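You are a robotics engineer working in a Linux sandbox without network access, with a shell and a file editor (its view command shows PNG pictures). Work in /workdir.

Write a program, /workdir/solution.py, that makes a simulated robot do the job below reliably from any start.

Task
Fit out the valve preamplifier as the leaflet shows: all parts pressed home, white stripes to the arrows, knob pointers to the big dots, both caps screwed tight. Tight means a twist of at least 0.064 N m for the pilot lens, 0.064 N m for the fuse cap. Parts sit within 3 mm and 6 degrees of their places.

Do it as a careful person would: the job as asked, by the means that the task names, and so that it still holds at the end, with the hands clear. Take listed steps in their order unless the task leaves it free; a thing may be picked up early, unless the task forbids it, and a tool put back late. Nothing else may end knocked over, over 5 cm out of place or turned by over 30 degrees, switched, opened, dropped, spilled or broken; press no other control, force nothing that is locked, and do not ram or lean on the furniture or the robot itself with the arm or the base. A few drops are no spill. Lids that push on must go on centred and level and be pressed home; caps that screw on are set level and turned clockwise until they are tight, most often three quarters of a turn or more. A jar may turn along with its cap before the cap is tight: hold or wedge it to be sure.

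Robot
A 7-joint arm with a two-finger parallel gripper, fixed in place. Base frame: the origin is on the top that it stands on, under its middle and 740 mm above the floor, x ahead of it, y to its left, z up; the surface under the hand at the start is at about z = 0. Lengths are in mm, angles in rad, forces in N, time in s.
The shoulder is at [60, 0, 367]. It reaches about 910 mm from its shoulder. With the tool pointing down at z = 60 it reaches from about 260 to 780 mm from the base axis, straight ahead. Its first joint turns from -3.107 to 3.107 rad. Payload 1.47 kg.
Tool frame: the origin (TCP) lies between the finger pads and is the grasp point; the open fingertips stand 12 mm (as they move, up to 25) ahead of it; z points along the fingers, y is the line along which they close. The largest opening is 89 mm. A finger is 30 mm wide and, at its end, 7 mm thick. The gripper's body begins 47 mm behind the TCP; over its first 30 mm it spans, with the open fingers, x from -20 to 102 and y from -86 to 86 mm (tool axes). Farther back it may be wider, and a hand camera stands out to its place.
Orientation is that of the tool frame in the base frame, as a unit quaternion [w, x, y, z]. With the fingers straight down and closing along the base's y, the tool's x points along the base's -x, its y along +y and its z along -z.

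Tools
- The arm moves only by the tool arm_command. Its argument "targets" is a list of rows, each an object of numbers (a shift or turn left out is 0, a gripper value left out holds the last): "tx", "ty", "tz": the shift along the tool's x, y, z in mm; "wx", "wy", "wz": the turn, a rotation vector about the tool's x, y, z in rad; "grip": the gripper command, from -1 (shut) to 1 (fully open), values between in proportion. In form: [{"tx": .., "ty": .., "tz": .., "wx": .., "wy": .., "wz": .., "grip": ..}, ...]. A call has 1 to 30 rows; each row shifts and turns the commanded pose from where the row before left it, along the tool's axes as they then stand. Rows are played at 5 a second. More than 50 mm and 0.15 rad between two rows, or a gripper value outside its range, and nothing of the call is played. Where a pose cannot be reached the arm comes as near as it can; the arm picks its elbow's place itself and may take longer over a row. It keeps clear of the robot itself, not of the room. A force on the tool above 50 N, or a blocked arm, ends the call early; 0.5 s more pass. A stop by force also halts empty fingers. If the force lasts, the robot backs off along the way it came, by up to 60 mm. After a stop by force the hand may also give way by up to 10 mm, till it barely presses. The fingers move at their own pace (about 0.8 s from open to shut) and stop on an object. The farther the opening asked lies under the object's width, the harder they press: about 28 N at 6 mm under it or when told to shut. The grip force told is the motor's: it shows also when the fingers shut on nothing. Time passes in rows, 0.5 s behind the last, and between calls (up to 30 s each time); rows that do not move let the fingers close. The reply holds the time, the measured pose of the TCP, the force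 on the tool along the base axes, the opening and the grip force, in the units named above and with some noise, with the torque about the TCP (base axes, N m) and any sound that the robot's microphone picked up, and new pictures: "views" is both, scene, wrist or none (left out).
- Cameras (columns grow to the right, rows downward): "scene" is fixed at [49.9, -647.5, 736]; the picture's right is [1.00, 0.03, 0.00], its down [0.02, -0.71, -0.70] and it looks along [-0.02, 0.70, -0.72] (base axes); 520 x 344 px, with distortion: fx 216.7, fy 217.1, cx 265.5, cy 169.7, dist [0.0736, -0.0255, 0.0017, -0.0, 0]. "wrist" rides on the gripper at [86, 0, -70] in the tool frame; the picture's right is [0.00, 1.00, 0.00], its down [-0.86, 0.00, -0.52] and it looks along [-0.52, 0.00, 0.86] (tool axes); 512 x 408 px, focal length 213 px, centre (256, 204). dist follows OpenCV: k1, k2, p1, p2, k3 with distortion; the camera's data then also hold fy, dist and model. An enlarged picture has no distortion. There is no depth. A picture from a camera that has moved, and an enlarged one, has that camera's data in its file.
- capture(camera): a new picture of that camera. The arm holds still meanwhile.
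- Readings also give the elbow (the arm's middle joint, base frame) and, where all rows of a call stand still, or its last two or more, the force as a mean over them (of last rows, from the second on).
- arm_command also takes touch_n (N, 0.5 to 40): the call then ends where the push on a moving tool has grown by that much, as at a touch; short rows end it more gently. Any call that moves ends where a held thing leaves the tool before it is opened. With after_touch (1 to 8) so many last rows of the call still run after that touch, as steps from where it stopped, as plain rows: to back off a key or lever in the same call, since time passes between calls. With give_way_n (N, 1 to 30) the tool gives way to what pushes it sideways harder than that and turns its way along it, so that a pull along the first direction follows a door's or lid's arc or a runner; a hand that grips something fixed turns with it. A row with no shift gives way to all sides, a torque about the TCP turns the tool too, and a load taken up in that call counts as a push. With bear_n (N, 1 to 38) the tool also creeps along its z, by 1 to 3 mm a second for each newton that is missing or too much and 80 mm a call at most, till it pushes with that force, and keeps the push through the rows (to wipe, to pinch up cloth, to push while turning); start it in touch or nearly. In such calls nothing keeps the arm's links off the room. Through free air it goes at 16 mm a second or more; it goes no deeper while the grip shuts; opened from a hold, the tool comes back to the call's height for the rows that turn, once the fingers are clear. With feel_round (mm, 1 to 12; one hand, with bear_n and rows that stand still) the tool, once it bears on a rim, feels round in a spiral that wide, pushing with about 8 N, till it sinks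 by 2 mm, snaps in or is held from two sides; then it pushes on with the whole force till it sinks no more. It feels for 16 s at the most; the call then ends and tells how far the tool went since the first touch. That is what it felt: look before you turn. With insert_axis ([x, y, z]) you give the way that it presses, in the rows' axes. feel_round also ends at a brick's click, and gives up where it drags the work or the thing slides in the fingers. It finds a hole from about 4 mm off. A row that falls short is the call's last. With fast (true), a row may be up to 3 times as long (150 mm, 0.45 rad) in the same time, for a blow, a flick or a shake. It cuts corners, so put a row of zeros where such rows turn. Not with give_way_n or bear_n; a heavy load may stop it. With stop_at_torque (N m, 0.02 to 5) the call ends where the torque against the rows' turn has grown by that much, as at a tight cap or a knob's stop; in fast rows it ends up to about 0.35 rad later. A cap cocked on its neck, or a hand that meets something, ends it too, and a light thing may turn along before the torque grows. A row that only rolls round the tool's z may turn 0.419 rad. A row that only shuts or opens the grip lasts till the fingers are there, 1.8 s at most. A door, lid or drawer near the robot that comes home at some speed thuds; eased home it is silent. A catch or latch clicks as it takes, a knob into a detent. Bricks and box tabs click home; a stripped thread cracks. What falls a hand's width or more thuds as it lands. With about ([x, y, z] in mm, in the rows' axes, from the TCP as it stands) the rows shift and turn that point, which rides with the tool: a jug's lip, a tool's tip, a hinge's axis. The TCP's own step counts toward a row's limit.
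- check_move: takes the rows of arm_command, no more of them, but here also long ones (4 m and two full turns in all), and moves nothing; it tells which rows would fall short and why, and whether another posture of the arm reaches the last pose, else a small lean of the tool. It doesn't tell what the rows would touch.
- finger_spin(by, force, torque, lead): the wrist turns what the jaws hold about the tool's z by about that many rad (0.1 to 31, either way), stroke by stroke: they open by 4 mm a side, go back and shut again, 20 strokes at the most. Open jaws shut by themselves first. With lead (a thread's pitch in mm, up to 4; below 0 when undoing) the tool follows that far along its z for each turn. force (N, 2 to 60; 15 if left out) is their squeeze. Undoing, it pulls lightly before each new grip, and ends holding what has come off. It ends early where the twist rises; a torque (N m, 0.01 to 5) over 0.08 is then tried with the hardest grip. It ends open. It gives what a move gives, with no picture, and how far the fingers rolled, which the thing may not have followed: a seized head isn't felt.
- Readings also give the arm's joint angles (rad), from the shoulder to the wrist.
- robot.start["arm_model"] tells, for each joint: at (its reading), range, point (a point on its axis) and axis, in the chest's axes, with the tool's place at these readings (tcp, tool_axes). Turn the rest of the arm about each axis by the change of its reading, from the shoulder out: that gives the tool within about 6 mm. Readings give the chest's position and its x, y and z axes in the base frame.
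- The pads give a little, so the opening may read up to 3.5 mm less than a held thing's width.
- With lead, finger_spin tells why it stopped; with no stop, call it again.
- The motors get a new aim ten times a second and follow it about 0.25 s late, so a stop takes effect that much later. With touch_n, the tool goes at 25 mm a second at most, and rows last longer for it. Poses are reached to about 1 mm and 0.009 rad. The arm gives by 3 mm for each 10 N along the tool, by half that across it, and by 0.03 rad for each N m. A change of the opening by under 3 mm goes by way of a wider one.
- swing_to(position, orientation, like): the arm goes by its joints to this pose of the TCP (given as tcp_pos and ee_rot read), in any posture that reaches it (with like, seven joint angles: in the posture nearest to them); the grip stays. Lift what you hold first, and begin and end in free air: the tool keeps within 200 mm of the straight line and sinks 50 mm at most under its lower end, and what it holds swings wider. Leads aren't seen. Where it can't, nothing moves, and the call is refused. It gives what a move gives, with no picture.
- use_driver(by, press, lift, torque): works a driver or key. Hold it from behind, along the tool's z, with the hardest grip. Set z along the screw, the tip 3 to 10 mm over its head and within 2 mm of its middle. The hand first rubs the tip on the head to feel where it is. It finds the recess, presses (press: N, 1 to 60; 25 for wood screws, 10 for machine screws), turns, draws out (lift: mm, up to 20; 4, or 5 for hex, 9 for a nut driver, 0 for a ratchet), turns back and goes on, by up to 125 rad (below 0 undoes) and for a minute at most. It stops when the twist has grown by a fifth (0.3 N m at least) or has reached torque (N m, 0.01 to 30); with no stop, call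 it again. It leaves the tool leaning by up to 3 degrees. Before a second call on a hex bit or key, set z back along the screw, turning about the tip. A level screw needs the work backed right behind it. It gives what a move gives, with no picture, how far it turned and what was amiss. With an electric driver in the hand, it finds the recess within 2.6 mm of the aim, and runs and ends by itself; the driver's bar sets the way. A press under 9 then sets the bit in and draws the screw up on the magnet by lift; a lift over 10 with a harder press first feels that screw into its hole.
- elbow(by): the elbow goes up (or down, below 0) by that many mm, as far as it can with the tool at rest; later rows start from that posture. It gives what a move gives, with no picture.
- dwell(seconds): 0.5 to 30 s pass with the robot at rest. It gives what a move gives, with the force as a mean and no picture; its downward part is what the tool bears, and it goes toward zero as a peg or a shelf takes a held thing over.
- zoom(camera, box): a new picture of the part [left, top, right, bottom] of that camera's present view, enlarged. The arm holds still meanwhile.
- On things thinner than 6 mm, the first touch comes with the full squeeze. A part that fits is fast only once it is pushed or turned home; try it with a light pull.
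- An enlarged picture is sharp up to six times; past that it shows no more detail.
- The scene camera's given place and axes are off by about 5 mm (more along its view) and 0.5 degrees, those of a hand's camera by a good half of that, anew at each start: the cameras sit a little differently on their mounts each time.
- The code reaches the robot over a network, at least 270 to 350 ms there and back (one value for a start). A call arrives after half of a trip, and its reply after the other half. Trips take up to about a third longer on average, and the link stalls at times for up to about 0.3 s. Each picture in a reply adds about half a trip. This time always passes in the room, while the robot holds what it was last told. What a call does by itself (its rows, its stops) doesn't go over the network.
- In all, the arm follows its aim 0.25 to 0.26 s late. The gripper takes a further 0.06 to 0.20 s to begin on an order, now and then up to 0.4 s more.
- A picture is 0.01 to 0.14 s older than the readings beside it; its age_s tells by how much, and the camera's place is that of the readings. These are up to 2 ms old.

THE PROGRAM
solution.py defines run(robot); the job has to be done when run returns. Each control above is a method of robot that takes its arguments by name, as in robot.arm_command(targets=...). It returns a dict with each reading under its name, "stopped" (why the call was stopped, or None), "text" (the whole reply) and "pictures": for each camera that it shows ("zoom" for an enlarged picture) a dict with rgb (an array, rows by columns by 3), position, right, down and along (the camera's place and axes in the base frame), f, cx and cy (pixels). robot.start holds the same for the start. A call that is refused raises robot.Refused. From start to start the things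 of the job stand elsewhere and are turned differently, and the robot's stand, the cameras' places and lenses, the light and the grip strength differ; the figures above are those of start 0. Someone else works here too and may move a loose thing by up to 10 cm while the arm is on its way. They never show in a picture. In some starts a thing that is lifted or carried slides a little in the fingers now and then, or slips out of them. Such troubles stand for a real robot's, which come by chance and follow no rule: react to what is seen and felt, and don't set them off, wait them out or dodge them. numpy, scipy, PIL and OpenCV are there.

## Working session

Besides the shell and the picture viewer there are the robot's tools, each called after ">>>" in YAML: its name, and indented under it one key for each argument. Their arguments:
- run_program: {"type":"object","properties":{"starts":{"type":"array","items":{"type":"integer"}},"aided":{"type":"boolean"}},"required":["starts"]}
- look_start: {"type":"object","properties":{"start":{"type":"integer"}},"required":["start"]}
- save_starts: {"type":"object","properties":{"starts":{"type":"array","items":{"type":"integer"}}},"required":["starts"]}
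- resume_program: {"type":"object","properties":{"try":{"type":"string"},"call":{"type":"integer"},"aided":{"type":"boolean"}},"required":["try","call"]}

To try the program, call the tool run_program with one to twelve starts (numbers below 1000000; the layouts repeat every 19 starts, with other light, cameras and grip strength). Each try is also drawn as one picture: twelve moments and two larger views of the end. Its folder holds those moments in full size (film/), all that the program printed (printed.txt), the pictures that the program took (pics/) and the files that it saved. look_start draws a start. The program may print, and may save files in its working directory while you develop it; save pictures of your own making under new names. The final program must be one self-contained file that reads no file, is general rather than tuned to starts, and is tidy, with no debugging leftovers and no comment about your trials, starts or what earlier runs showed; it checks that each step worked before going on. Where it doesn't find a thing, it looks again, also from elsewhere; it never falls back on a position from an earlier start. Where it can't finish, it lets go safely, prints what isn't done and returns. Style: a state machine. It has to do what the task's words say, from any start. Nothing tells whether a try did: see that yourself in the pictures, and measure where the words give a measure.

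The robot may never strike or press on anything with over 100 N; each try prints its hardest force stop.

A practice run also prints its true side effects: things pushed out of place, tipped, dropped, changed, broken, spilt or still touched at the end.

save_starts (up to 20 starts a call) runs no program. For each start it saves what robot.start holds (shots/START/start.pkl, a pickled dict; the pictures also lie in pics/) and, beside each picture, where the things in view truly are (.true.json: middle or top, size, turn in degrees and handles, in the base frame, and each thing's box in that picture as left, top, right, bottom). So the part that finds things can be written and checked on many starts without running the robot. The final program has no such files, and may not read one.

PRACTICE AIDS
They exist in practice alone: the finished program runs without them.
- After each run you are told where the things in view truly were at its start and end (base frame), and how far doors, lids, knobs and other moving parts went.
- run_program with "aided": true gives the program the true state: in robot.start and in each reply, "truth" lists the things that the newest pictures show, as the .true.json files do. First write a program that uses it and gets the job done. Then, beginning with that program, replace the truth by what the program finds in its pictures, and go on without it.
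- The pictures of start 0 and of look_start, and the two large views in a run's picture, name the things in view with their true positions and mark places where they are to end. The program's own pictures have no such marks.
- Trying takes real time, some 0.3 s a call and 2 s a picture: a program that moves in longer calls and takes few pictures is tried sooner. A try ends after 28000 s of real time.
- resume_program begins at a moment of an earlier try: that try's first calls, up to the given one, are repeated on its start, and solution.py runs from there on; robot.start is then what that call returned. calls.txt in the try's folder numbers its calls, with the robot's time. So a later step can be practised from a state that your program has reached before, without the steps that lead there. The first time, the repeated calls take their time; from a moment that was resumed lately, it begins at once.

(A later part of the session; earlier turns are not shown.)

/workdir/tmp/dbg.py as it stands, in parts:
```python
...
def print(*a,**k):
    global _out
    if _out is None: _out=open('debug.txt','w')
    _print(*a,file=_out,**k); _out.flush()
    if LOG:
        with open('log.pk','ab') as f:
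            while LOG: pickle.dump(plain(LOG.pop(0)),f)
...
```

>>> run_program:
  starts: [57,58,59,60,61,62,63,64,65,67]
  aided: true

```text
start 57: the program ran to its end; ended at 768 s after 370 calls; force stops 0; side effects: none; picture: runs/021_start57/film.png
truly, at the start (base frame, mm): preamplifier chassis middle [437.0, 162.0, 56.0], turned 137.0 degrees; short glass valve middle [801.0, 371.0, 15.0], turned -37.0 degrees; short glass valve middle [491.0, 317.0, 15.0], turned 47.0 degrees; short glass valve middle [712.0, 89.0, 39.0], turned 74.0 degrees; tall glass valve middle [854.0, 275.0, 19.0], turned 178.0 degrees; tall glass valve middle [795.0, 200.0, 18.0], turned 0.0 degrees; rectifier glass valve middle [648.0, 70.0, 47.0], turned -49.0 degrees; input transformer middle [741.0, 426.0, 18.0], turned -50.0 degrees; output transformer middle [438.0, 375.0, 35.0], turned 67.0 degrees; valve shield middle [576.0, -30.0, 43.0], turned -89.0 degrees; valve shield middle [309.0, -283.0, 43.0], turned -78.0 degrees; valve shield middle [67.0, -170.0, 43.0], turned -156.0 degrees; pointer knob middle [413.0, -121.0, 10.0], turned 43.0 degrees; pointer knob middle [327.0, -31.0, 10.0], turned 176.0 degrees; pointer knob middle [335.0, -218.0, 10.0], turned -42.0 degrees; pointer knob middle [421.0, -188.0, 10.0], turned 96.0 degrees
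truly, at the end (base frame, mm): preamplifier chassis middle [437.0, 162.0, 56.0], turned 137.0 degrees; short glass valve middle [801.0, 371.0, 15.0], turned -37.0 degrees; short glass valve middle [491.0, 317.0, 15.0], turned 47.0 degrees; short glass valve middle [712.0, 89.0, 39.0], turned 74.0 degrees; tall glass valve middle [854.0, 275.0, 19.0], turned 178.0 degrees; tall glass valve middle [484.0, 24.0, 109.0], turned 137.0 degrees; rectifier glass valve middle [384.0, 116.0, 103.0], turned 137.0 degrees; input transformer middle [741.0, 426.0, 18.0], turned -50.0 degrees; output transformer middle [438.0, 375.0, 35.0], turned 67.0 degrees; valve shield middle [576.0, -30.0, 43.0], turned -89.0 degrees; valve shield middle [309.0, -283.0, 43.0], turned -78.0 degrees; valve shield middle [67.0, -170.0, 43.0], turned -156.0 degrees; pointer knob middle [413.0, -121.0, 10.0], turned 43.0 degrees; pointer knob middle [327.0, -31.0, 10.0], turned 176.0 degrees; pointer knob middle [335.0, -218.0, 10.0], turned -42.0 degrees; pointer knob middle [421.0, -188.0, 10.0], turned 96.0 degrees
fitted 2 t 767.4 cpu 299 MB 231

start 58: the program ran to its end; ended at 1268 s after 741 calls; force stops 0; side effects: none; picture: runs/021_start58/film.png
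truly, at the start (base frame, mm): preamplifier chassis middle [275.0, 390.0, 56.0], turned -90.0 degrees; cartridge fuse middle [151.0, 128.0, 16.0], turned 73.0 degrees; short glass valve middle [135.0, 799.0, 39.0], turned -99.0 degrees; short glass valve middle [79.0, 652.0, 39.0], turned -76.0 degrees; short glass valve middle [434.0, 677.0, 39.0], turned 20.0 degrees; tall glass valve middle [90.0, 556.0, 19.0], turned -13.0 degrees; tall glass valve middle [111.0, 483.0, 19.0], turned 116.0 degrees; rectifier glass valve middle [401.0, 600.0, 47.0], turned -83.0 degrees; input transformer middle [259.0, 604.0, 41.0], turned -61.0 degrees; output transformer middle [101.0, 360.0, 35.0], turned -119.0 degrees; valve shield middle [429.0, 371.0, 43.0], turned -111.0 degrees; valve shield middle [231.0, 118.0, 43.0], turned -34.0 degrees; valve shield middle [318.0, 173.0, 43.0], turned 156.0 degrees; pointer knob middle [307.0, 88.0, 10.0], turned -135.0 degrees; pointer knob middle [411.0, -47.0, 10.0], turned 77.0 degrees; pointer knob middle [432.0, 165.0, 10.0], turned -25.0 degrees
truly, at the end (base frame, mm): preamplifier chassis middle [275.0, 390.0, 56.0], turned -90.0 degrees; cartridge fuse middle [151.0, 128.0, 16.0], turned 73.0 degrees; short glass valve middle [281.0, 390.0, 95.0], turned -89.0 degrees; short glass valve middle [281.0, 454.0, 95.0], turned -91.0 degrees; tall glass valve middle [345.0, 450.0, 109.0], turned -91.0 degrees; tall glass valve middle [345.0, 518.0, 109.0], turned -89.0 degrees; rectifier glass valve middle [345.0, 382.0, 103.0], turned -90.0 degrees; input transformer middle [281.0, 518.0, 91.0], turned -88.0 degrees; output transformer middle [281.0, 262.0, 91.0], turned -90.0 degrees; valve shield middle [281.0,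 326.0, 97.0], turned -91.0 degrees; valve shield middle [281.0, 454.0, 97.0], turned -59.0 degrees; valve shield middle [281.0, 390.0, 97.0], turned 107.0 degrees; pointer knob middle [209.0, 471.0, 66.0], turned -95.0 degrees; pointer knob middle [209.0, 417.0, 66.0], turned -88.0 degrees; pointer knob middle [209.0, 363.0, 66.0], turned -88.0 degrees; pointer knob middle [209.0, 309.0, 66.0], turned -89.0 degrees
fitted 16 t 1267.4 cpu 282 MB 224

start 59: the program ran to its end; ended at 1933 s after 1198 calls; force stops 0; side effects: none; picture: runs/021_start59/film.png
truly, at the start (base frame, mm): preamplifier chassis middle [255.0, 355.0, 56.0], turned -92.0 degrees; cartridge fuse middle [259.0, 93.0, 16.0], turned 53.0 degrees; short glass valve middle [151.0, 684.0, 39.0], turned -158.0 degrees; short glass valve middle [441.0, 584.0, 39.0], turned -23.0 degrees; short glass valve middle [102.0, 485.0, 39.0], turned 177.0 degrees; tall glass valve middle [447.0, 499.0, 19.0], turned -176.0 degrees; tall glass valve middle [112.0, 587.0, 19.0], turned -46.0 degrees; rectifier glass valve middle [-1.0, 579.0, 47.0], turned 149.0 degrees; input transformer middle [485.0, 654.0, 35.0], turned -73.0 degrees; output transformer middle [470.0, 719.0, 35.0], turned -148.0 degrees; valve shield middle [422.0, 395.0, 43.0], turned -165.0 degrees; valve shield middle [389.0, 14.0, 43.0], turned -49.0 degrees; valve shield middle [524.0, 9.0, 43.0], turned 132.0 degrees; pointer knob middle [326.0, -69.0, 10.0], turned 81.0 degrees; pointer knob middle [46.0, 383.0, 10.0], turned -14.0 degrees; pointer knob middle [345.0, 148.0, 10.0], turned 49.0 degrees
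truly, at the end (base frame, mm): preamplifier chassis middle [255.0, 355.0, 56.0], turned -92.0 degrees; cartridge fuse middle [184.0, 222.0, 70.0], turned 21.0 degrees; tall glass valve middle [330.0, 480.0, 109.0], turned -93.0 degrees; tall glass valve middle [327.0, 412.0, 109.0], turned -93.0 degrees; rectifier glass valve middle [325.0, 344.0, 103.0], turned -91.0 degrees; input transformer middle [266.0, 482.0, 91.0], turned -95.0 degrees; output transformer middle [256.0, 226.0, 91.0], turned -92.0 degrees; valve shield middle [259.0, 290.0, 97.0], turned 113.0 degrees; valve shield middle [264.0, 418.0, 97.0], turned -5.0 degrees; valve shield middle [261.0, 354.0, 97.0], turned -179.0 degrees; pointer knob middle [186.0, 276.0, 66.0], turned -92.0 degrees; pointer knob middle [188.0, 330.0, 66.0], turned -93.0 degrees; pointer knob middle [190.0, 384.0, 66.0], turned -93.0 degrees; pointer knob middle [192.0, 438.0, 66.0], turned -95.0 degrees; pilot lens middle [194.0, 492.0, 74.0], turned 125.0 degrees; fuse cap middle [27.0, 498.0, 12.0], turned 149.0 degrees
fitted 18 t 1932.5 cpu 332 MB 223

start 60: the program ran to its end; ended at 1397 s after 733 calls; force stops 0; side effects: none; picture: runs/021_start60/film.png
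truly, at the start (base frame, mm): preamplifier chassis middle [488.0, -177.0, 56.0], turned 180.0 degrees; cartridge fuse middle [274.0, 33.0, 16.0], turned -7.0 degrees; short glass valve middle [802.0, 8.0, 39.0], turned -166.0 degrees; short glass valve middle [692.0, 94.0, 39.0], turned 151.0 degrees; short glass valve middle [830.0, -249.0, 45.0], turned -17.0 degrees; tall glass valve middle [806.0, -339.0, 19.0], turned 100.0 degrees; tall glass valve middle [502.0, -334.0, 19.0], turned 67.0 degrees; rectifier glass valve middle [877.0, -42.0, 47.0], turned -114.0 degrees; input transformer middle [611.0, -337.0, 35.0], turned 133.0 degrees; output transformer middle [621.0, 75.0, 35.0], turned -109.0 degrees; valve shield middle [222.0, -235.0, 43.0], turned -164.0 degrees; valve shield middle [358.0, -334.0, 43.0], turned -142.0 degrees; valve shield middle [228.0, -465.0, 43.0], turned -89.0 degrees; pointer knob middle [165.0, -77.0, 10.0], turned 57.0 degrees; pointer knob middle [359.0, -23.0, 10.0], turned 63.0 degrees; pointer knob middle [493.0, 49.0, 10.0], turned -137.0 degrees
truly, at the end (base frame, mm): preamplifier chassis middle [488.0, -176.0, 56.0], turned 180.0 degrees; short glass valve middle [488.0, -182.0, 95.0], turned 179.0 degrees; short glass valve middle [424.0, -182.0, 95.0], turned 180.0 degrees; tall glass valve middle [548.0, -247.0, 109.0], turned -177.0 degrees; tall glass valve middle [616.0, -247.0, 109.0], turned 180.0 degrees; rectifier glass valve middle [480.0, -246.0, 103.0], turned 180.0 degrees; input transformer middle [616.0, -183.0, 91.0], turned 178.0 degrees; output transformer middle [360.0, -182.0, 91.0], turned 179.0 degrees; valve shield middle [552.0, -183.0, 97.0], turned 41.0 degrees; valve shield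 middle [488.0, -182.0, 97.0], turned -166.0 degrees; valve shield middle [424.0, -182.0, 97.0], turned -37.0 degrees; pointer knob middle [569.0, -111.0, 66.0], turned 180.0 degrees; pointer knob middle [515.0, -110.0, 66.0], turned 178.0 degrees; pointer knob middle [461.0, -110.0, 66.0], turned -179.0 degrees; pointer knob middle [407.0, -110.0, 66.0], turned 178.0 degrees; pilot lens middle [623.0, -111.0, 74.0], turned 164.0 degrees
fitted 19 t 1397.0 cpu 237 MB 221

start 61: the program ran to its end; ended at 1464 s after 826 calls; force stops 0; side effects: none; picture: runs/021_start61/film.png
truly, at the start (base frame, mm): preamplifier chassis middle [275.0, 390.0, 56.0], turned -90.0 degrees; short glass valve middle [109.0, 572.0, 39.0], turned -89.0 degrees; short glass valve middle [258.0, 757.0, 45.0], turned -45.0 degrees; short glass valve middle [58.0, 657.0, 39.0], turned -163.0 degrees; tall glass valve middle [442.0, 711.0, 19.0], turned 43.0 degrees; tall glass valve middle [413.0, 482.0, 19.0], turned -155.0 degrees; rectifier glass valve middle [428.0, 550.0, 47.0], turned -57.0 degrees; input transformer middle [23.0, 773.0, 35.0], turned -6.0 degrees; output transformer middle [99.0, 358.0, 35.0], turned -178.0 degrees; valve shield middle [290.0, 105.0, 43.0], turned -137.0 degrees; valve shield middle [362.0, 142.0, 43.0], turned -13.0 degrees; valve shield middle [431.0, 193.0, 43.0], turned 138.0 degrees; pointer knob middle [301.0, 22.0, 10.0], turned -68.0 degrees; pointer knob middle [493.0, 129.0, 10.0], turned 159.0 degrees; pointer knob middle [430.0, 304.0, 10.0], turned 121.0 degrees; pointer knob middle [502.0, 26.0, 10.0], turned 88.0 degrees
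truly, at the end (base frame, mm): preamplifier chassis middle [274.0, 390.0, 56.0], turned -90.0 degrees; short glass valve middle [280.0, 390.0, 95.0], turned -91.0 degrees; short glass valve middle [281.0, 326.0, 95.0], turned -92.0 degrees; tall glass valve middle [344.0, 450.0, 109.0], turned -90.0 degrees; tall glass valve middle [344.0, 518.0, 109.0], turned -91.0 degrees; rectifier glass valve middle [344.0, 382.0, 103.0], turned -90.0 degrees; input transformer middle [280.0, 518.0, 91.0], turned -90.0 degrees; output transformer middle [281.0, 262.0, 91.0], turned -89.0 degrees; valve shield middle [280.0, 454.0, 97.0], turned -138.0 degrees; valve shield middle [280.0, 390.0, 97.0], turned -41.0 degrees; valve shield middle [281.0, 326.0, 97.0], turned 168.0 degrees; pointer knob middle [209.0, 308.0, 66.0], turned -87.0 degrees; pointer knob middle [208.0, 362.0, 66.0], turned -94.0 degrees; pointer knob middle [208.0, 416.0, 66.0], turned -89.0 degrees; pointer knob middle [208.0, 470.0, 66.0], turned -91.0 degrees; pilot lens middle [208.0, 524.0, 74.0], turned 146.0 degrees
fitted 19 t 1463.6 cpu 262 MB 223

start 62: the program ran to its end; ended at 1664 s after 926 calls; force stops 0; side effects: none; picture: runs/021_start62/film.png
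truly, at the start (base frame, mm): preamplifier chassis middle [390.0, -275.0, 56.0], turned 180.0 degrees; short glass valve middle [791.0, -371.0, 39.0], turned 142.0 degrees; short glass valve middle [464.0, -116.0, 39.0], turned -165.0 degrees; short glass valve middle [580.0, -95.0, 39.0], turned -106.0 degrees; tall glass valve middle [636.0, -484.0, 18.0], turned 33.0 degrees; tall glass valve middle [429.0, -449.0, 19.0], turned 83.0 degrees; rectifier glass valve middle [726.0, -490.0, 16.0], turned -108.0 degrees; input transformer middle [383.0, -88.0, 35.0], turned -14.0 degrees; output transformer middle [572.0, -24.0, 35.0], turned -155.0 degrees; valve shield middle [97.0, -516.0, 43.0], turned -69.0 degrees; valve shield middle [108.0, -380.0, 43.0], turned -7.0 degrees; valve shield middle [23.0, -187.0, 43.0], turned -125.0 degrees; pointer knob middle [182.0, -363.0, 10.0], turned -119.0 degrees; pointer knob middle [318.0, -103.0, 10.0], turned -34.0 degrees; pointer knob middle [312.0, -445.0, 10.0], turned 180.0 degrees; pointer knob middle [11.0, -253.0, 10.0], turned -36.0 degrees
truly, at the end (base frame, mm): preamplifier chassis middle [390.0, -275.0, 56.0], turned 180.0 degrees; short glass valve middle [326.0, -281.0, 95.0], turned -179.0 degrees; short glass valve middle [454.0, -281.0, 95.0], turned 179.0 degrees; short glass valve middle [390.0, -281.0, 95.0], turned 180.0 degrees; tall glass valve middle [518.0, -345.0, 109.0], turned 180.0 degrees; tall glass valve middle [450.0, -345.0, 109.0], turned -180.0 degrees; rectifier glass valve middle [382.0, -345.0, 103.0], turned 177.0 degrees; input transformer middle [518.0, -281.0, 91.0], turned -180.0 degrees; output transformer middle [262.0, -281.0, 91.0], turned 180.0 degrees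; valve shield middle [454.0, -281.0, 97.0], turned -18.0 degrees; valve shield middle [390.0, -281.0, 97.0], turned 4.0 degrees; valve shield middle [326.0, -281.0, 97.0], turned 18.0 degrees; pointer knob middle [471.0, -209.0, 66.0], turned 179.0 degrees; pointer knob middle [417.0, -209.0, 66.0], turned -179.0 degrees; pointer knob middle [363.0, -209.0, 66.0], turned 178.0 degrees; pointer knob middle [309.0, -209.0, 66.0], turned -180.0 degrees
fitted 19 t 1664.0 cpu 300 MB 216

start 63: the program ran to its end; ended at 1616 s after 988 calls; force stops 1, the hardest at 50 N; side effects: none; picture: runs/021_start63/film.png
truly, at the start (base frame, mm): preamplifier chassis middle [208.0, 288.0, 56.0], turned -3.0 degrees; cartridge fuse middle [189.0, 119.0, 16.0], turned 85.0 degrees; short glass valve middle [128.0, 435.0, 39.0], turned 152.0 degrees; short glass valve middle [194.0, 690.0, 39.0], turned 56.0 degrees; short glass valve middle [18.0, 617.0, 39.0], turned 60.0 degrees; tall glass valve middle [397.0, 663.0, 19.0], turned -170.0 degrees; tall glass valve middle [370.0, 734.0, 20.0], turned -36.0 degrees; rectifier glass valve middle [275.0, 435.0, 47.0], turned 137.0 degrees; input transformer middle [426.0, 383.0, 35.0], turned -68.0 degrees; output transformer middle [105.0, 548.0, 35.0], turned 132.0 degrees; valve shield middle [389.0, 76.0, 43.0], turned -140.0 degrees; valve shield middle [422.0, 148.0, 43.0], turned 156.0 degrees; valve shield middle [258.0, 126.0, 43.0], turned -26.0 degrees; pointer knob middle [430.0, 291.0, 10.0], turned -84.0 degrees; pointer knob middle [399.0, -55.0, 10.0], turned -154.0 degrees; pointer knob middle [416.0, 220.0, 10.0], turned -80.0 degrees
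truly, at the end (base frame, mm): preamplifier chassis middle [208.0, 286.0, 56.0], turned -4.0 degrees; short glass valve middle [272.0, 288.0, 95.0], turned -6.0 degrees; short glass valve middle [208.0, 292.0, 95.0], turned -5.0 degrees; tall glass valve middle [85.0, 365.0, 109.0], turned -4.0 degrees; tall glass valve middle [152.0, 360.0, 109.0], turned -5.0 degrees; rectifier glass valve middle [220.0, 356.0, 103.0], turned -2.0 degrees; input transformer middle [80.0, 301.0, 91.0], turned -6.0 degrees; output transformer middle [336.0, 284.0, 91.0], turned -6.0 degrees; valve shield middle [144.0, 297.0, 97.0], turned -139.0 degrees; valve shield middle [272.0, 288.0, 97.0], turned 138.0 degrees; valve shield middle [208.0, 292.0, 97.0], turned -124.0 degrees; pointer knob middle [284.0, 215.0, 66.0], turned -3.0 degrees; pointer knob middle [176.0, 222.0, 66.0], turned -5.0 degrees; pointer knob middle [230.0, 219.0, 66.0], turned -3.0 degrees; pointer knob middle [532.0, -167.0, 10.0], turned 133.0 degrees; pilot bulb middle [343.0, -71.0, 14.0], turned -102.0 degrees
fitted 14 t 1615.5 cpu 293 MB 231

start 64: the program ran to its end; ended at 1719 s after 920 calls; force stops 0; side effects: none; picture: runs/021_start64/film.png
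truly, at the start (base frame, mm): preamplifier chassis middle [286.0, 336.0, 56.0], turned -90.0 degrees; short glass valve middle [72.0, 464.0, 39.0], turned 61.0 degrees; short glass valve middle [42.0, 660.0, 39.0], turned 107.0 degrees; short glass valve middle [127.0, 542.0, 39.0], turned 134.0 degrees; tall glass valve middle [284.0, 753.0, 18.0], turned 82.0 degrees; tall glass valve middle [474.0, 634.0, 19.0], turned -57.0 degrees; rectifier glass valve middle [121.0, 314.0, 47.0], turned -69.0 degrees; input transformer middle [477.0, 714.0, 35.0], turned 55.0 degrees; output transformer middle [62.0, 552.0, 35.0], turned -66.0 degrees; valve shield middle [433.0, 421.0, 43.0], turned 63.0 degrees; valve shield middle [401.0, -120.0, 43.0], turned 97.0 degrees; valve shield middle [439.0, 213.0, 43.0], turned -77.0 degrees; pointer knob middle [506.0, 53.0, 10.0], turned 83.0 degrees; pointer knob middle [429.0, -20.0, 10.0], turned -137.0 degrees; pointer knob middle [440.0, 144.0, 10.0], turned 74.0 degrees; pointer knob middle [233.0, -26.0, 10.0], turned -104.0 degrees
truly, at the end (base frame, mm): preamplifier chassis middle [286.0, 336.0, 56.0], turned -90.0 degrees; short glass valve middle [291.0, 272.0, 95.0], turned -89.0 degrees; short glass valve middle [292.0, 336.0, 95.0], turned -90.0 degrees; short glass valve middle [292.0, 400.0, 95.0], turned -91.0 degrees; tall glass valve middle [356.0, 395.0, 109.0], turned -91.0 degrees; tall glass valve middle [356.0, 463.0, 109.0], turned -90.0 degrees; rectifier glass valve middle [355.0, 327.0, 103.0], turned -91.0 degrees; input transformer middle [292.0, 464.0, 91.0], turned -91.0 degrees; output transformer middle [291.0, 208.0, 91.0], turned -92.0 degrees; valve shield middle [291.0, 272.0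, 97.0], turned 104.0 degrees; valve shield middle [292.0, 400.0, 97.0], turned 29.0 degrees; valve shield middle [292.0, 336.0, 97.0], turned 141.0 degrees; pointer knob middle [220.0, 417.0, 66.0], turned -92.0 degrees; pointer knob middle [219.0, 309.0, 66.0], turned -89.0 degrees; pointer knob middle [220.0, 363.0, 66.0], turned -92.0 degrees; pointer knob middle [219.0, 255.0, 66.0], turned -88.0 degrees
fitted 19 t 1719.0 cpu 300 MB 231

start 65: the program ran to its end; ended at 2283 s after 1324 calls; force stops 0; side effects: none; picture: runs/021_start65/film.png
truly, at the start (base frame, mm): preamplifier chassis middle [462.0, -146.0, 56.0], turned -135.0 degrees; cartridge fuse middle [495.0, -396.0, 16.0], turned 136.0 degrees; short glass valve middle [445.0, 183.0, 39.0], turned -122.0 degrees; short glass valve middle [167.0, 209.0, 18.0], turned 54.0 degrees; short glass valve middle [278.0, -98.0, 39.0], turned 118.0 degrees; tall glass valve middle [352.0, 3.0, 19.0], turned 100.0 degrees; tall glass valve middle [209.0, -10.0, 19.0], turned -171.0 degrees; rectifier glass valve middle [249.0, -213.0, 47.0], turned -133.0 degrees; input transformer middle [366.0, 236.0, 35.0], turned 129.0 degrees; output transformer middle [399.0, 43.0, 35.0], turned 146.0 degrees; valve shield middle [796.0, -231.0, 43.0], turned 19.0 degrees; valve shield middle [699.0, -412.0, 43.0], turned 118.0 degrees; valve shield middle [673.0, -146.0, 43.0], turned -10.0 degrees; pointer knob middle [603.0, -195.0, 10.0], turned 124.0 degrees; pointer knob middle [742.0, -194.0, 10.0], turned 81.0 degrees; pointer knob middle [722.0, -94.0, 10.0], turned -123.0 degrees
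truly, at the end (base frame, mm): preamplifier chassis middle [461.0, -146.0, 56.0], turned -135.0 degrees; short glass valve middle [510.0, -104.0, 95.0], turned -128.0 degrees; short glass valve middle [420.0, -195.0, 95.0], turned -138.0 degrees; short glass valve middle [465.0, -150.0, 95.0], turned -130.0 degrees; tall glass valve middle [553.0, -152.0, 109.0], turned -133.0 degrees; tall glass valve middle [601.0, -104.0, 109.0], turned -138.0 degrees; rectifier glass valve middle [505.0, -201.0, 103.0], turned -135.0 degrees; input transformer middle [555.0, -59.0, 91.0], turned -135.0 degrees; output transformer middle [375.0, -241.0, 91.0], turned -133.0 degrees; valve shield middle [465.0, -150.0, 97.0], turned 98.0 degrees; valve shield middle [510.0, -104.0, 97.0], turned 102.0 degrees; valve shield middle [420.0, -195.0, 97.0], turned 84.0 degrees; pointer knob middle [471.0, -42.0, 66.0], turned -134.0 degrees; pointer knob middle [433.0, -80.0, 66.0], turned -138.0 degrees; pointer knob middle [395.0, -118.0, 66.0], turned -135.0 degrees; pointer knob middle [357.0, -157.0, 66.0], turned -135.0 degrees
fitted 16 t 2283.0 cpu 447 MB 234

start 67: the program ran to its end; ended at 1619 s after 889 calls; force stops 0; side effects: none; picture: runs/021_start67/film.png
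truly, at the start (base frame, mm): preamplifier chassis middle [386.0, 128.0, 56.0], turned -43.0 degrees; short glass valve middle [763.0, 120.0, 39.0], turned -107.0 degrees; short glass valve middle [636.0, 108.0, 39.0], turned -110.0 degrees; short glass valve middle [435.0, 470.0, 39.0], turned 146.0 degrees; tall glass valve middle [688.0, 281.0, 59.0], turned -155.0 degrees; tall glass valve middle [751.0, 250.0, 19.0], turned 120.0 degrees; rectifier glass valve middle [473.0, 364.0, 47.0], turned -86.0 degrees; input transformer middle [497.0, 222.0, 35.0], turned -54.0 degrees; output transformer middle [376.0, 411.0, 35.0], turned 74.0 degrees; valve shield middle [259.0, -168.0, 43.0], turned -72.0 degrees; valve shield middle [283.0, -311.0, 43.0], turned 52.0 degrees; valve shield middle [144.0, -312.0, 43.0], turned -179.0 degrees; pointer knob middle [479.0, -70.0, 10.0], turned -71.0 degrees; pointer knob middle [414.0, -124.0, 10.0], turned -154.0 degrees; pointer knob middle [355.0, -75.0, 10.0], turned -108.0 degrees; pointer knob middle [339.0, -145.0, 10.0], turned -47.0 degrees
truly, at the end (base frame, mm): preamplifier chassis middle [386.0, 128.0, 56.0], turned -43.0 degrees; short glass valve middle [436.0, 88.0, 95.0], turned -44.0 degrees; tall glass valve middle [390.0, 220.0, 109.0], turned -43.0 degrees; tall glass valve middle [340.0, 266.0, 109.0], turned -41.0 degrees; rectifier glass valve middle [439.0, 173.0, 103.0], turned -44.0 degrees; input transformer middle [296.0, 220.0, 91.0], turned -42.0 degrees; output transformer middle [483.0, 45.0, 91.0], turned -42.0 degrees; valve shield middle [343.0, 176.0, 97.0], turned 143.0 degrees; valve shield middle [390.0, 132.0, 97.0], turned 128.0 degrees; valve shield middle [436.0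, 88.0, 97.0], turned 132.0 degrees; pointer knob middle [281.0, 135.0, 66.0], turned -45.0 degrees; pointer knob middle [360.0, 61.0, 66.0], turned -43.0 degrees; pointer knob middle [321.0, 98.0, 66.0], turned -41.0 degrees; pointer knob middle [400.0, 24.0, 66.0], turned -43.0 degrees; pilot lens middle [242.0, 172.0, 74.0], turned 158.0 degrees; fuse cap middle [439.0, -13.0, 78.0], turned 172.0 degrees
fitted 19 t 1618.9 cpu 308 MB 232
```

```bash
cd /workdir && for s in 57 58 59 60 61 62 63 64 65 67; do echo "#### $s"; grep -v "^ study [a-z]* *[a-z]* \[\|^ still there\|^ take miss\|^ straighten\|^ seated\|^ plan .* seat\|^ trim.*True$\|^ chassis 0.[5-9].* in hand.*[0-9]\] share" runs/021_start$s/debug.txt | awk '/^==/{h=$0;next}{if(h){print h;h=""};print}' | cut -c1-230 > /tmp/f$s.txt; wc -l /tmp/f$s.txt; done; head -50 /tmp/f57.txt; cat /tmp/f58.txt | head -40
```

```text
#### 57
41 /tmp/f57.txt
#### 58
59 /tmp/f58.txt
#### 59
99 /tmp/f59.txt
#### 60
62 /tmp/f60.txt
#### 61
62 /tmp/f61.txt
#### 62
76 /tmp/f62.txt
#### 63
93 /tmp/f63.txt
#### 64
71 /tmp/f64.txt
#### 65
126 /tmp/f65.txt
#### 67
71 /tmp/f67.txt
survey [435.9 161.5  -0. ] 137.5 19 [-2.075  1.285  2.589 -0.001  0.002 -0.001]
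== left power valve t 128
 no plan; takes 0
== left power valve t 163
 no plan; takes 0
 plan 3.5 [ 447. -291.   18.] slant 90 gap 7.0 w 36.8
 in hand: 0.54/0.53 [3. 2. 0.]  share 0.50 moved [-0.  -0.   0.1] 0.3 TRUE[ 0.5 -0.6 -0.6] tilt 91/90
 trim [0.4 1.4] [ 0.4 -0. ] [ 0.4 -0. ] [ 0.4 -0. ] [ 0.4 -0. ] put [ 0.3 -0.   0.5] [ 0.7 -0.2  0. ] False
== left power valve t 237
 plan 2.9 [626. 244.   7.] slant 60 gap 7.0 w 36.8
 in hand: 0.75/0.75 [-2.  0.  0.]  share 0.85 moved [ 0.  -0.   0.2] 0.5 TRUE[ 0.7 -0.2  0. ] tilt 1/0 yaw -0.1
 trim [-0.4  0.2] [-0.2  0.3] [-0.2  0.3] [-0.2  0.3] [-0.2  0.3] put [-0.5 -0.5 -0.3] [0.  0.6 1.2] False
== left power valve t 288
 chassis 0.94 [ 0.3  0.1 -0. ] in hand: 0.74/0.74 [0. 0. 0.]  share 0.67 moved [ 0.  -0.   0.1] 0.3 TRUE[ 0.1  0.3 -0.7] tilt 0/1 yaw -0.2
== right power valve t 348
 no plan; takes 1
== right power valve t 385
 no plan; takes 1
== right power valve t 411
 no plan; takes 0
== right power valve t 432
 no plan; takes 0
== rectifier t 455
 chassis 0.95 [ 0.6  0.  -0. ] in hand: 0.75/0.75 [0. 0. 0.]  share 0.68 moved [ 0.1 -0.  -0. ] 0.2 TRUE[-0.3  0.2 -0.3] tilt 1/0 yaw -0.4
== right power valve t 533
 no plan; takes 1
== right power valve t 556
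 no plan; takes 1
== right power valve t 586
 no plan; takes 1
== right power valve t 626
 no plan; takes 1
== right power valve t 656
 no plan; takes 1
== right power valve t 686
 no plan; takes 0
== right power valve t 710
 no plan; takes 1
== right power valve t 732
 no plan; takes 1
Not done: right power valve, left pre valve, middle pre valve, right pre valve, left shield, middle shield, right shield, input transformer, output transformer, gain knob, bass knob, treble knob, level knob, bulb, fuse, pilot lens
survey [275.9 390.4  -0. ] -90.0 19 [ 1.181  0.932 -2.945 -0.002 -0.001  0.002]
== left power valve t 133
 chassis 0.94 [-0.4 -0.3 -0. ] in hand: 0.50/0.48 [-2.    2.    0.05]  share 0.56 moved [-0. -0.  0.] 0.1 TRUE[0.1 0.6 0.3] tilt 1/0 yaw 1.0
== right power valve t 192
 chassis 0.88 [-0.  -0.1  0. ] in hand: 0.71/0.71 [0. 0. 0.]  share 0.61 moved [-0.  0.  0.] 0.0 TRUE[ 0.5  0.1 -0.1] tilt 1/0 yaw -0.4
== rectifier t 245
 chassis 0.96 [-0.   0.1  0. ] in hand: 0.63/0.63 [-1.    0.   -0.05]  share 0.53 moved [-0.3  0.  -0.2] 0.2 TRUE[ 0.1 -0.7 -0.2] tilt 1/0 yaw -0.0
== left pre valve t 306
 chassis 0.93 [0.3 0.1 0. ] in hand: 0.65/0.65 [1. 1. 0.]  share 0.64 moved [ 0.1 -0.   0.1] 0.2 TRUE[-0.1 -0.4  0.3] tilt 1/0 yaw -1.7
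== middle pre valve t 361
 chassis 0.94 [ 0.1 -0.2  0. ] in hand: 0.62/0.61 [2. 0. 0.]  share 0.73 moved [0.1 0.  0.1] 0.1 TRUE[-0.1 -0.2 -0.4] tilt 1/0 yaw -0.1
== right pre valve t 420
 chassis 0.96 [-0.3 -0.1 -0. ] in hand: 0.45/0.43 [0. 3. 0.]  share 0.53 moved [-0.2 -0.  -0.1] 0.2 TRUE[-0.4  0.   0.4] tilt 1/0 yaw 1.7
== left shield t 478
 chassis 0.92 [0.1 0.3 0. ] in hand: 0.84/0.84 [0. 0. 0.]  share 0.89 moved [-0.3  0.  -0.2] 0.1 TRUE[ 0.6 -0.3 -0.6] tilt 0/0
== middle shield t 541
 chassis 0.96 [-0.   0.2  0. ] in hand: 0.76/0.76 [1. 2. 0.]  share 0.82 moved [-0.3  0.   0. ] 0.4 TRUE[0.  0.3 0.1] tilt 0/0
== right shield t 600
 chassis 0.97 [ 0.1 -0.1 -0. ] in hand: 0.80/0.80 [0. 0. 0.]  share 0.92 moved [-0.  -0.  -0.1] 0.3 TRUE[-0.  -0.2  0.1] tilt 0/0
== input transformer t 653
 chassis 0.95 [ 0.2 -0.  -0. ] in hand: 0.69/0.69 [0. 1. 0.]  share 0.61 moved [-0.2  0.  -0.1] 0.2 TRUE[-0.5 -0.3 -0.3] tilt 1/0 yaw 2.1
== output transformer t 709
 chassis 0.96 [-0.1  0.1 -0. ] in hand: 0.81/0.81 [ 1.    0.   -0.05]  share 0.56 moved [-0.   0.   0.1] 0.0 TRUE[-0.6  0.1  0.3] tilt 0/0 yaw 0.1
== gain knob t 760
 chassis 0.94 [-0.3  0.2 -0. ] in hand: 0.79/0.79 [0. 0. 0.]  share 0.67 moved [-0.1  0.   0.1] 0.0 TRUE[ 0.3 -0.2 -0. ] tilt 0/0 yaw -5.0
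== bass knob t 820
 chassis 0.90 [-0.2 -0.  -0. ] in hand: 0.81/0.81 [-1.    0.    0.05]  share 0.71 moved [-0.1 -0.  -0.1] 0.0 TRUE[-0.  -0.2 -0.4] tilt 0/0 yaw 2.1
== treble knob t 873
 chassis 0.91 [ 0.2 -0.  -0. ] in hand: 0.86/0.85 [ 1.    1.   -0.05]  share 0.64 moved [-0.1  0.  -0.1] 0.0 TRUE[-0.4 -0.6 -0.5] tilt 0/0 yaw 1.8
== level knob t 921
 chassis 0.97 [-0.1 -0.1 -0. ] in hand: 0.69/0.69 [0. 0. 0.]  share 0.63 moved [-0.3  0.  -0.2] 0.1 TRUE[  0.5  53.6 -34.9] tilt 0/0 yaw 1.6
== bulb t 978
 chassis 0.94 [ 0.3 -0.   0. ] in hand: 0.71/0.71 [-1.  0.  0.]  share 0.42 moved [-0.1 -0.  -0.1] 0.0 TRUE[ -0.3 -53.9 -35.9] tilt 0/0
== fuse t 1031
 no plan; takes 0
== fuse t 1045
 no plan; takes 0
== fuse t 1061
 study: nothing at fuse [151. 128.  16.] 0.11 -> 0.11 2
 seek fuse [151. 128.  20.] 130 [([145.0, 17.0, 104.0], 0.2), ([143.0, 1.0, 103.0], 0.19), ([151.0, 128.0, 16.0], 0.19), ([144.0, 35.0, 103.0], 0.17)]
```

```bash
cd /workdir && cat > tmp/odd.py <<'E'
import sys,re,glob
def blocks(f):
    t=open(f).read(); return ['=='+b for b in t.split('\n==')[1:]]
def plainly(b):
    L=[l for l in b.split('\n') if l.strip() and not l.startswith(' straighten')]
    bad=('SLID','felt','recover','no plan','nothing','seek','again','set down','Trace','Not done','pick:','put:','carry:','look:','check:','plan:','press:')
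    return not any(k in b for k in bad) and b.count('seated')<=1 and b.count('study')==1
def short(l):
    l=re.sub(r' straighten \[[^\]]*\] -> \[[^\]]*\]',' STR',l); l=re.sub(r'\s+',' ',l).replace('[ ','[').replace(' ]',']')
    return l[:int(sys.argv[3]) if len(sys.argv)>3 else 200]
for d in sorted(glob.glob('/workdir/runs/%s_start%s'%(sys.argv[1],sys.argv[2]))):
    print('####',d[-12:])
    for b in blocks(d+'/debug.txt'):
        if not plainly(b):
            print(' | '.join(short(l) for l in b.split('\n') if l.strip()))
E
python3 tmp/odd.py 021 '5[89]'
```

```text
#### /021_start58
== gain knob t 760 |  study black knob [307. 88.3 10.2] [-0. 0. 1.] merit 0.59 share 0.63 mark 0.51 views 2 TRUE[0. -0.3 -0.2] tilt 0/0 yaw -4.6 |  plan 0.5 seat slant 15 gap 7.0 w 22 |  still there: share 0.69 moved [0.5 -0. -0.] |  take miss [-0. 0.3 -0.5] width 21.7 force [0.5 0.2 0.5] 28.4 |  chassis 0.94 [-0.3 0.2 -0.] in hand: 0.79/0.79 [0. 0. 0.] share 0.67 moved [-0.1 0. 0.1] 0.0 TRUE[0.3 -0.2 -0.] tilt 0/0 yaw -5.0 |  trim [-0.5 0.7] [0.3 -0.2] [0.3 -0.2] [0.3 -0.2] [0.3 -0.2] put [0.1 -0.8 -0.] [-0.1 0.4 0.4] True |  seated: share 0.77 [0. -0. 0.3] mark -7.8 0.77 TRUE[0.2 -0.4 -0.4] tilt 0/0 yaw -5.0 |  seated: share 0.76 [-0. 0.1 0.4] mark -5.4 0.90 TRUE[0.2 -0.4 -0.4] tilt 0/0 yaw -5.0
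== fuse t 1031 |  study fuse [151.4 128.2 16.] [0. 0. 1.] merit 0.11 share 0.74 mark 1.00 views 2 TRUE[-0.4 -0.2 0.] tilt 0/0 |  STR |  no plan; takes 0
== fuse t 1045 |  study fuse [151.3 128.5 16.] [-0. 0. 1.] merit 0.11 share 0.78 mark 1.00 views 2 TRUE[-0.3 -0.5 0.] tilt 0/0 |  STR |  no plan; takes 0
== fuse t 1061 |  study: nothing at fuse [151. 128. 16.] 0.11 -> 0.11 2 |  seek fuse [151. 128. 20.] 130 [([145.0, 17.0, 104.0], 0.2), ([143.0, 1.0, 103.0], 0.19), ([151.0, 128.0, 16.0], 0.19), ([144.0, 35.0, 103.0], 0.17)]
== fuse t 1082 |  study fuse [142.8 5.8 2.4] [-0.01 1. -0.04] merit 0.22 share 0.29 mark 1.00 views 2 TRUE[8.2 122.2 13.6] tilt 0/92 |  seek fuse [145. 17. 20.] 130 [([143.0, 38.0, 3.0], 0.16), ([171.0, 129.0, 14.0], 0.16), ([151.0, 129.0, 16.0], 0.13), ([120.0, 21.0, 108.0], 0.12)]
== fuse t 1106 |  study fuse [151.5 128.4 16.] [0. 0. 1.] merit 0.19 share 0.74 mark 1.00 views 2 TRUE[-0.5 -0.4 0.] tilt 0/0 |  STR |  no plan; takes 0
== fuse t 1123 |  study fuse [169.2 113. 2.2] [0.28 0.96 -0.04] merit 0.20 share 0.39 mark 1.00 views 2 TRUE[-18.2 15. 13.8] tilt 0/93 |  STR |  no plan; takes 0
== fuse t 1138 |  study fuse [174.8 129.6 2.2] [0. 0.97 -0.24] merit 0.20 share 0.19 mark 1.00 views 2 TRUE[-23.8 -1.6 13.8] tilt 0/104 |  seek fuse [169. 113. 20.] 130 [([143.0, 173.0, 0.0], 0.25), ([144.0, 33.0, 2.0], 0.23), ([174.0, 238.0, 54.0], 0.23), ([173.0, 236.0, 56.0], 0.22)]
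== fuse t 1162 |  study fuse [142.5 165.2 -0.9] [-0.05 -1. -0.04] merit 0.28 share 0.36 mark 1.00 views 2 TRUE[8.5 -37.2 16.9] tilt 0/92 |  STR |  no plan; takes 0
== fuse t 1178 |  study fuse [142.9 166.1 -0.6] [0.02 -1. -0.04] merit 0.28 share 0.20 mark 1.00 views 2 TRUE[8.1 -38.1 16.6] tilt 0/92 |  seek fuse [143. 165. 20.] 130 [([143.0, 167.0, -1.0], 0.22), ([144.0, 40.0, 2.0], 0.21), ([142.0, 55.0, 107.0], 0.2), ([173.0, 130.0, 14.0], 0.18)]
== fuse t 1196 |  study fuse [147. 32. 5.] [-0.32 0.86 -0.4] merit 0.26 share 0.30 mark 1.00 views 2 TRUE[4. 96. 11.] tilt 0/113 |  seek fuse [144. 33. 20.] 130 [([169.0, 117.0, 2.0], 0.23), ([175.0, 128.0, 5.0], 0.23), ([168.0, 108.0, 4.0], 0.21), ([166.0, 103.0, 4.0], 0.2)]
== fuse t 1218 |  study fuse [171.1 131.4 18.9] [-0.25 -0.96 0.1] merit 0.19 share 0.26 mark 1.00 views 2 TRUE[-20.1 -3.4 -2.9] tilt 0/84 |  seek fuse [169. 117. 20.] 130 [([144.0, 172.0, 2.0], 0.22), ([144.0, 177.0, 3.0], 0.22), ([177.0, 240.0, 60.0], 0.19), ([97.0, 219.0, 106.0], 0.17)]
== fuse t 1241 |  study fuse [172. 130.1 -0.] [0.04 0.97 -0.24] merit 0.25 share 0.19 mark 1.00 views 2 TRUE[-21. -2.1 16.] tilt 0/104 |  seek fuse [175. 128. 20.] 130 [([221.0, 224.0, 4.0], 0.24), ([217.0, 223.0, 5.0], 0.24), ([143.0, 173.0, 1.0], 0.21), ([201.0, 223.0, 5.0], 0.21)] | Not done: fuse, pilot lens, fuse cap
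#### /021_start59
== bass knob t 881 |  study red knob [344.3 148.4 10.3] [-0. -0. 1.] merit 0.61 share 0.57 mark 0.76 views 2 TRUE[0.7 -0.4 -0.3] tilt 0/0 yaw -0.3 |  plan 0.6 seat slant 15 gap 7.0 w 22 |  still there: share 0.64 moved [0.7 0.2 -0.] |  take miss [-0.2 0.3 -0.1] width 21.5 force [-0.1 -0.1 0.1] 27.9 |  chassis 0.93 [0. -0.5 -0.] in hand: 0.85/0.85 [0. -1. 0.05] share 0.64 moved [0.2 -0. 0.3] 0.0 TRUE[-0.5 0.1 -0.2] tilt 0/0 yaw -0.8 |  trim [0.5 -0.5] [-0.8 0.1] [0.3 1.] [-0.5 0.1] [0.8 -0.8] put [0.7 -0.4 -0.3] [1.1 -2.6 0.9] True |  seated: share 0.88 [-0. -0.3 0.1] mark -4.6 0.50 TRUE[-0. -0.6 -0.3] tilt 0/0 yaw -0.8 |  seated: share 0.90 [-0.2 -0.3 0.2] mark -0.9 0.62 TRUE[-0. -0.6 -0.3] tilt 0/0 yaw -0.8
== level knob t 993 |  study black knob [326.3 -69.1 10.1] [-0. -0. 1.] merit 0.54 share 0.63 mark 0.85 views 2 TRUE[-0.3 0.1 -0.1] tilt 0/0 yaw 0.9 |  STR |  plan 0.4 seat slant 15 gap 7.0 w 22 |  still there: share 0.63 moved [0.2 -0.1 -0.] |  take miss [-0.5 -0.6 0.4] width 21.5 force [0.2 -0.3 -0.1] 27.6 |  chassis 0.96 [-0.3 -0.4 -0.] in hand: 0.74/0.74 [0. 0. 0.] share 0.55 moved [-0.3 -0. -0.3] 0.1 TRUE[-0.5 0.3 0.5] tilt 0/0 yaw 0.6 |  trim [-0.2 1.3] [0.3 0.5] [-0.6 -0.9] [-0. 0.] [-0. 0.] put [0.5 -0.9 0.] [-0.2 -1. 0.2] True |  seated: share 0.84 [-0.4 -0.3 0.3] mark -3.6 0.48 TRUE[0.2 -0.6 -0.3] tilt 0/0 yaw 0.2 |  seated: share 0.89 [-0.3 -0.4 0.2] mark 0.7 0.60 TRUE[0.2 -0.6 -0.3] tilt 0/0 yaw 0.2
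== fuse t 1107 |  study fuse [258.3 93.9 16.] [0. -0. 1.] merit 0.14 share 0.72 mark 1.00 views 2 TRUE[0.7 -0.9 0.] tilt 0/0 |  plan 0.6 seat slant 15 gap 7.0 w 6 |  still there: share 0.91 moved [0.6 0.2 -0.] |  take miss [-0.5 1.1 -1.] width 5.9 force [1.3 0.1 -0.6] 27.1 |  chassis 0.95 [0.4 -0.1 -0.] in hand: 0.42/0.32 [-6. 2. 0.05] SLID share 0.61 moved [-2.1 -0. -6.1] 3.1 TRUE[1.3 0.4 -6.] tilt 0/3 |  trim [-0.3 -0.] [-0.3 -0.] [-0.3 -0.] [-0.3 -0.] [-0.3 -0.] put [0.4 -0.3 9.3] [-1.4 0. -0.4] False felt [-0.1 -1.3 2.4] [-0.9 -0.3 0.7] False stopped in row 3: it sank and bears again, or is held fr |  pressed [-0.6 2. 0.1] [0.4 -1.1 0.4] |  seated: share 0.82 [0. 0.2 0.5] mark 0.0 0.00 TRUE[0.3 -0.7 0.] tilt 0/0
== fuse cap t 1884 |  study fuse cap [27.5 500. 12.1] [-0. 0. 1.] merit 0.68 share 0.64 mark 1.00 views 2  |  plan 1.3 [28. 499. 0.] slant 0 gap 7.0 w 23.0 |  still there: share 0.81 moved [-0.1 -0.5 0.] |  take miss [-0. 0.4 0.3] width 22.3 force [0.5 -0.6 -0.4] 27.7 |  in hand: 0.82/0.82 [0. 0. 0.] share 0.60 moved [-0.1 -0. -0.1] 0.1  |  trim [0.5 0.4] [-0.3 0.4] [1. -1.] [-0.3 0.7] [-0.2 0.7] put [-0.7 -0.3 0.3] [-0.5 0.7 -0.2] False | Not done: fuse cap
```

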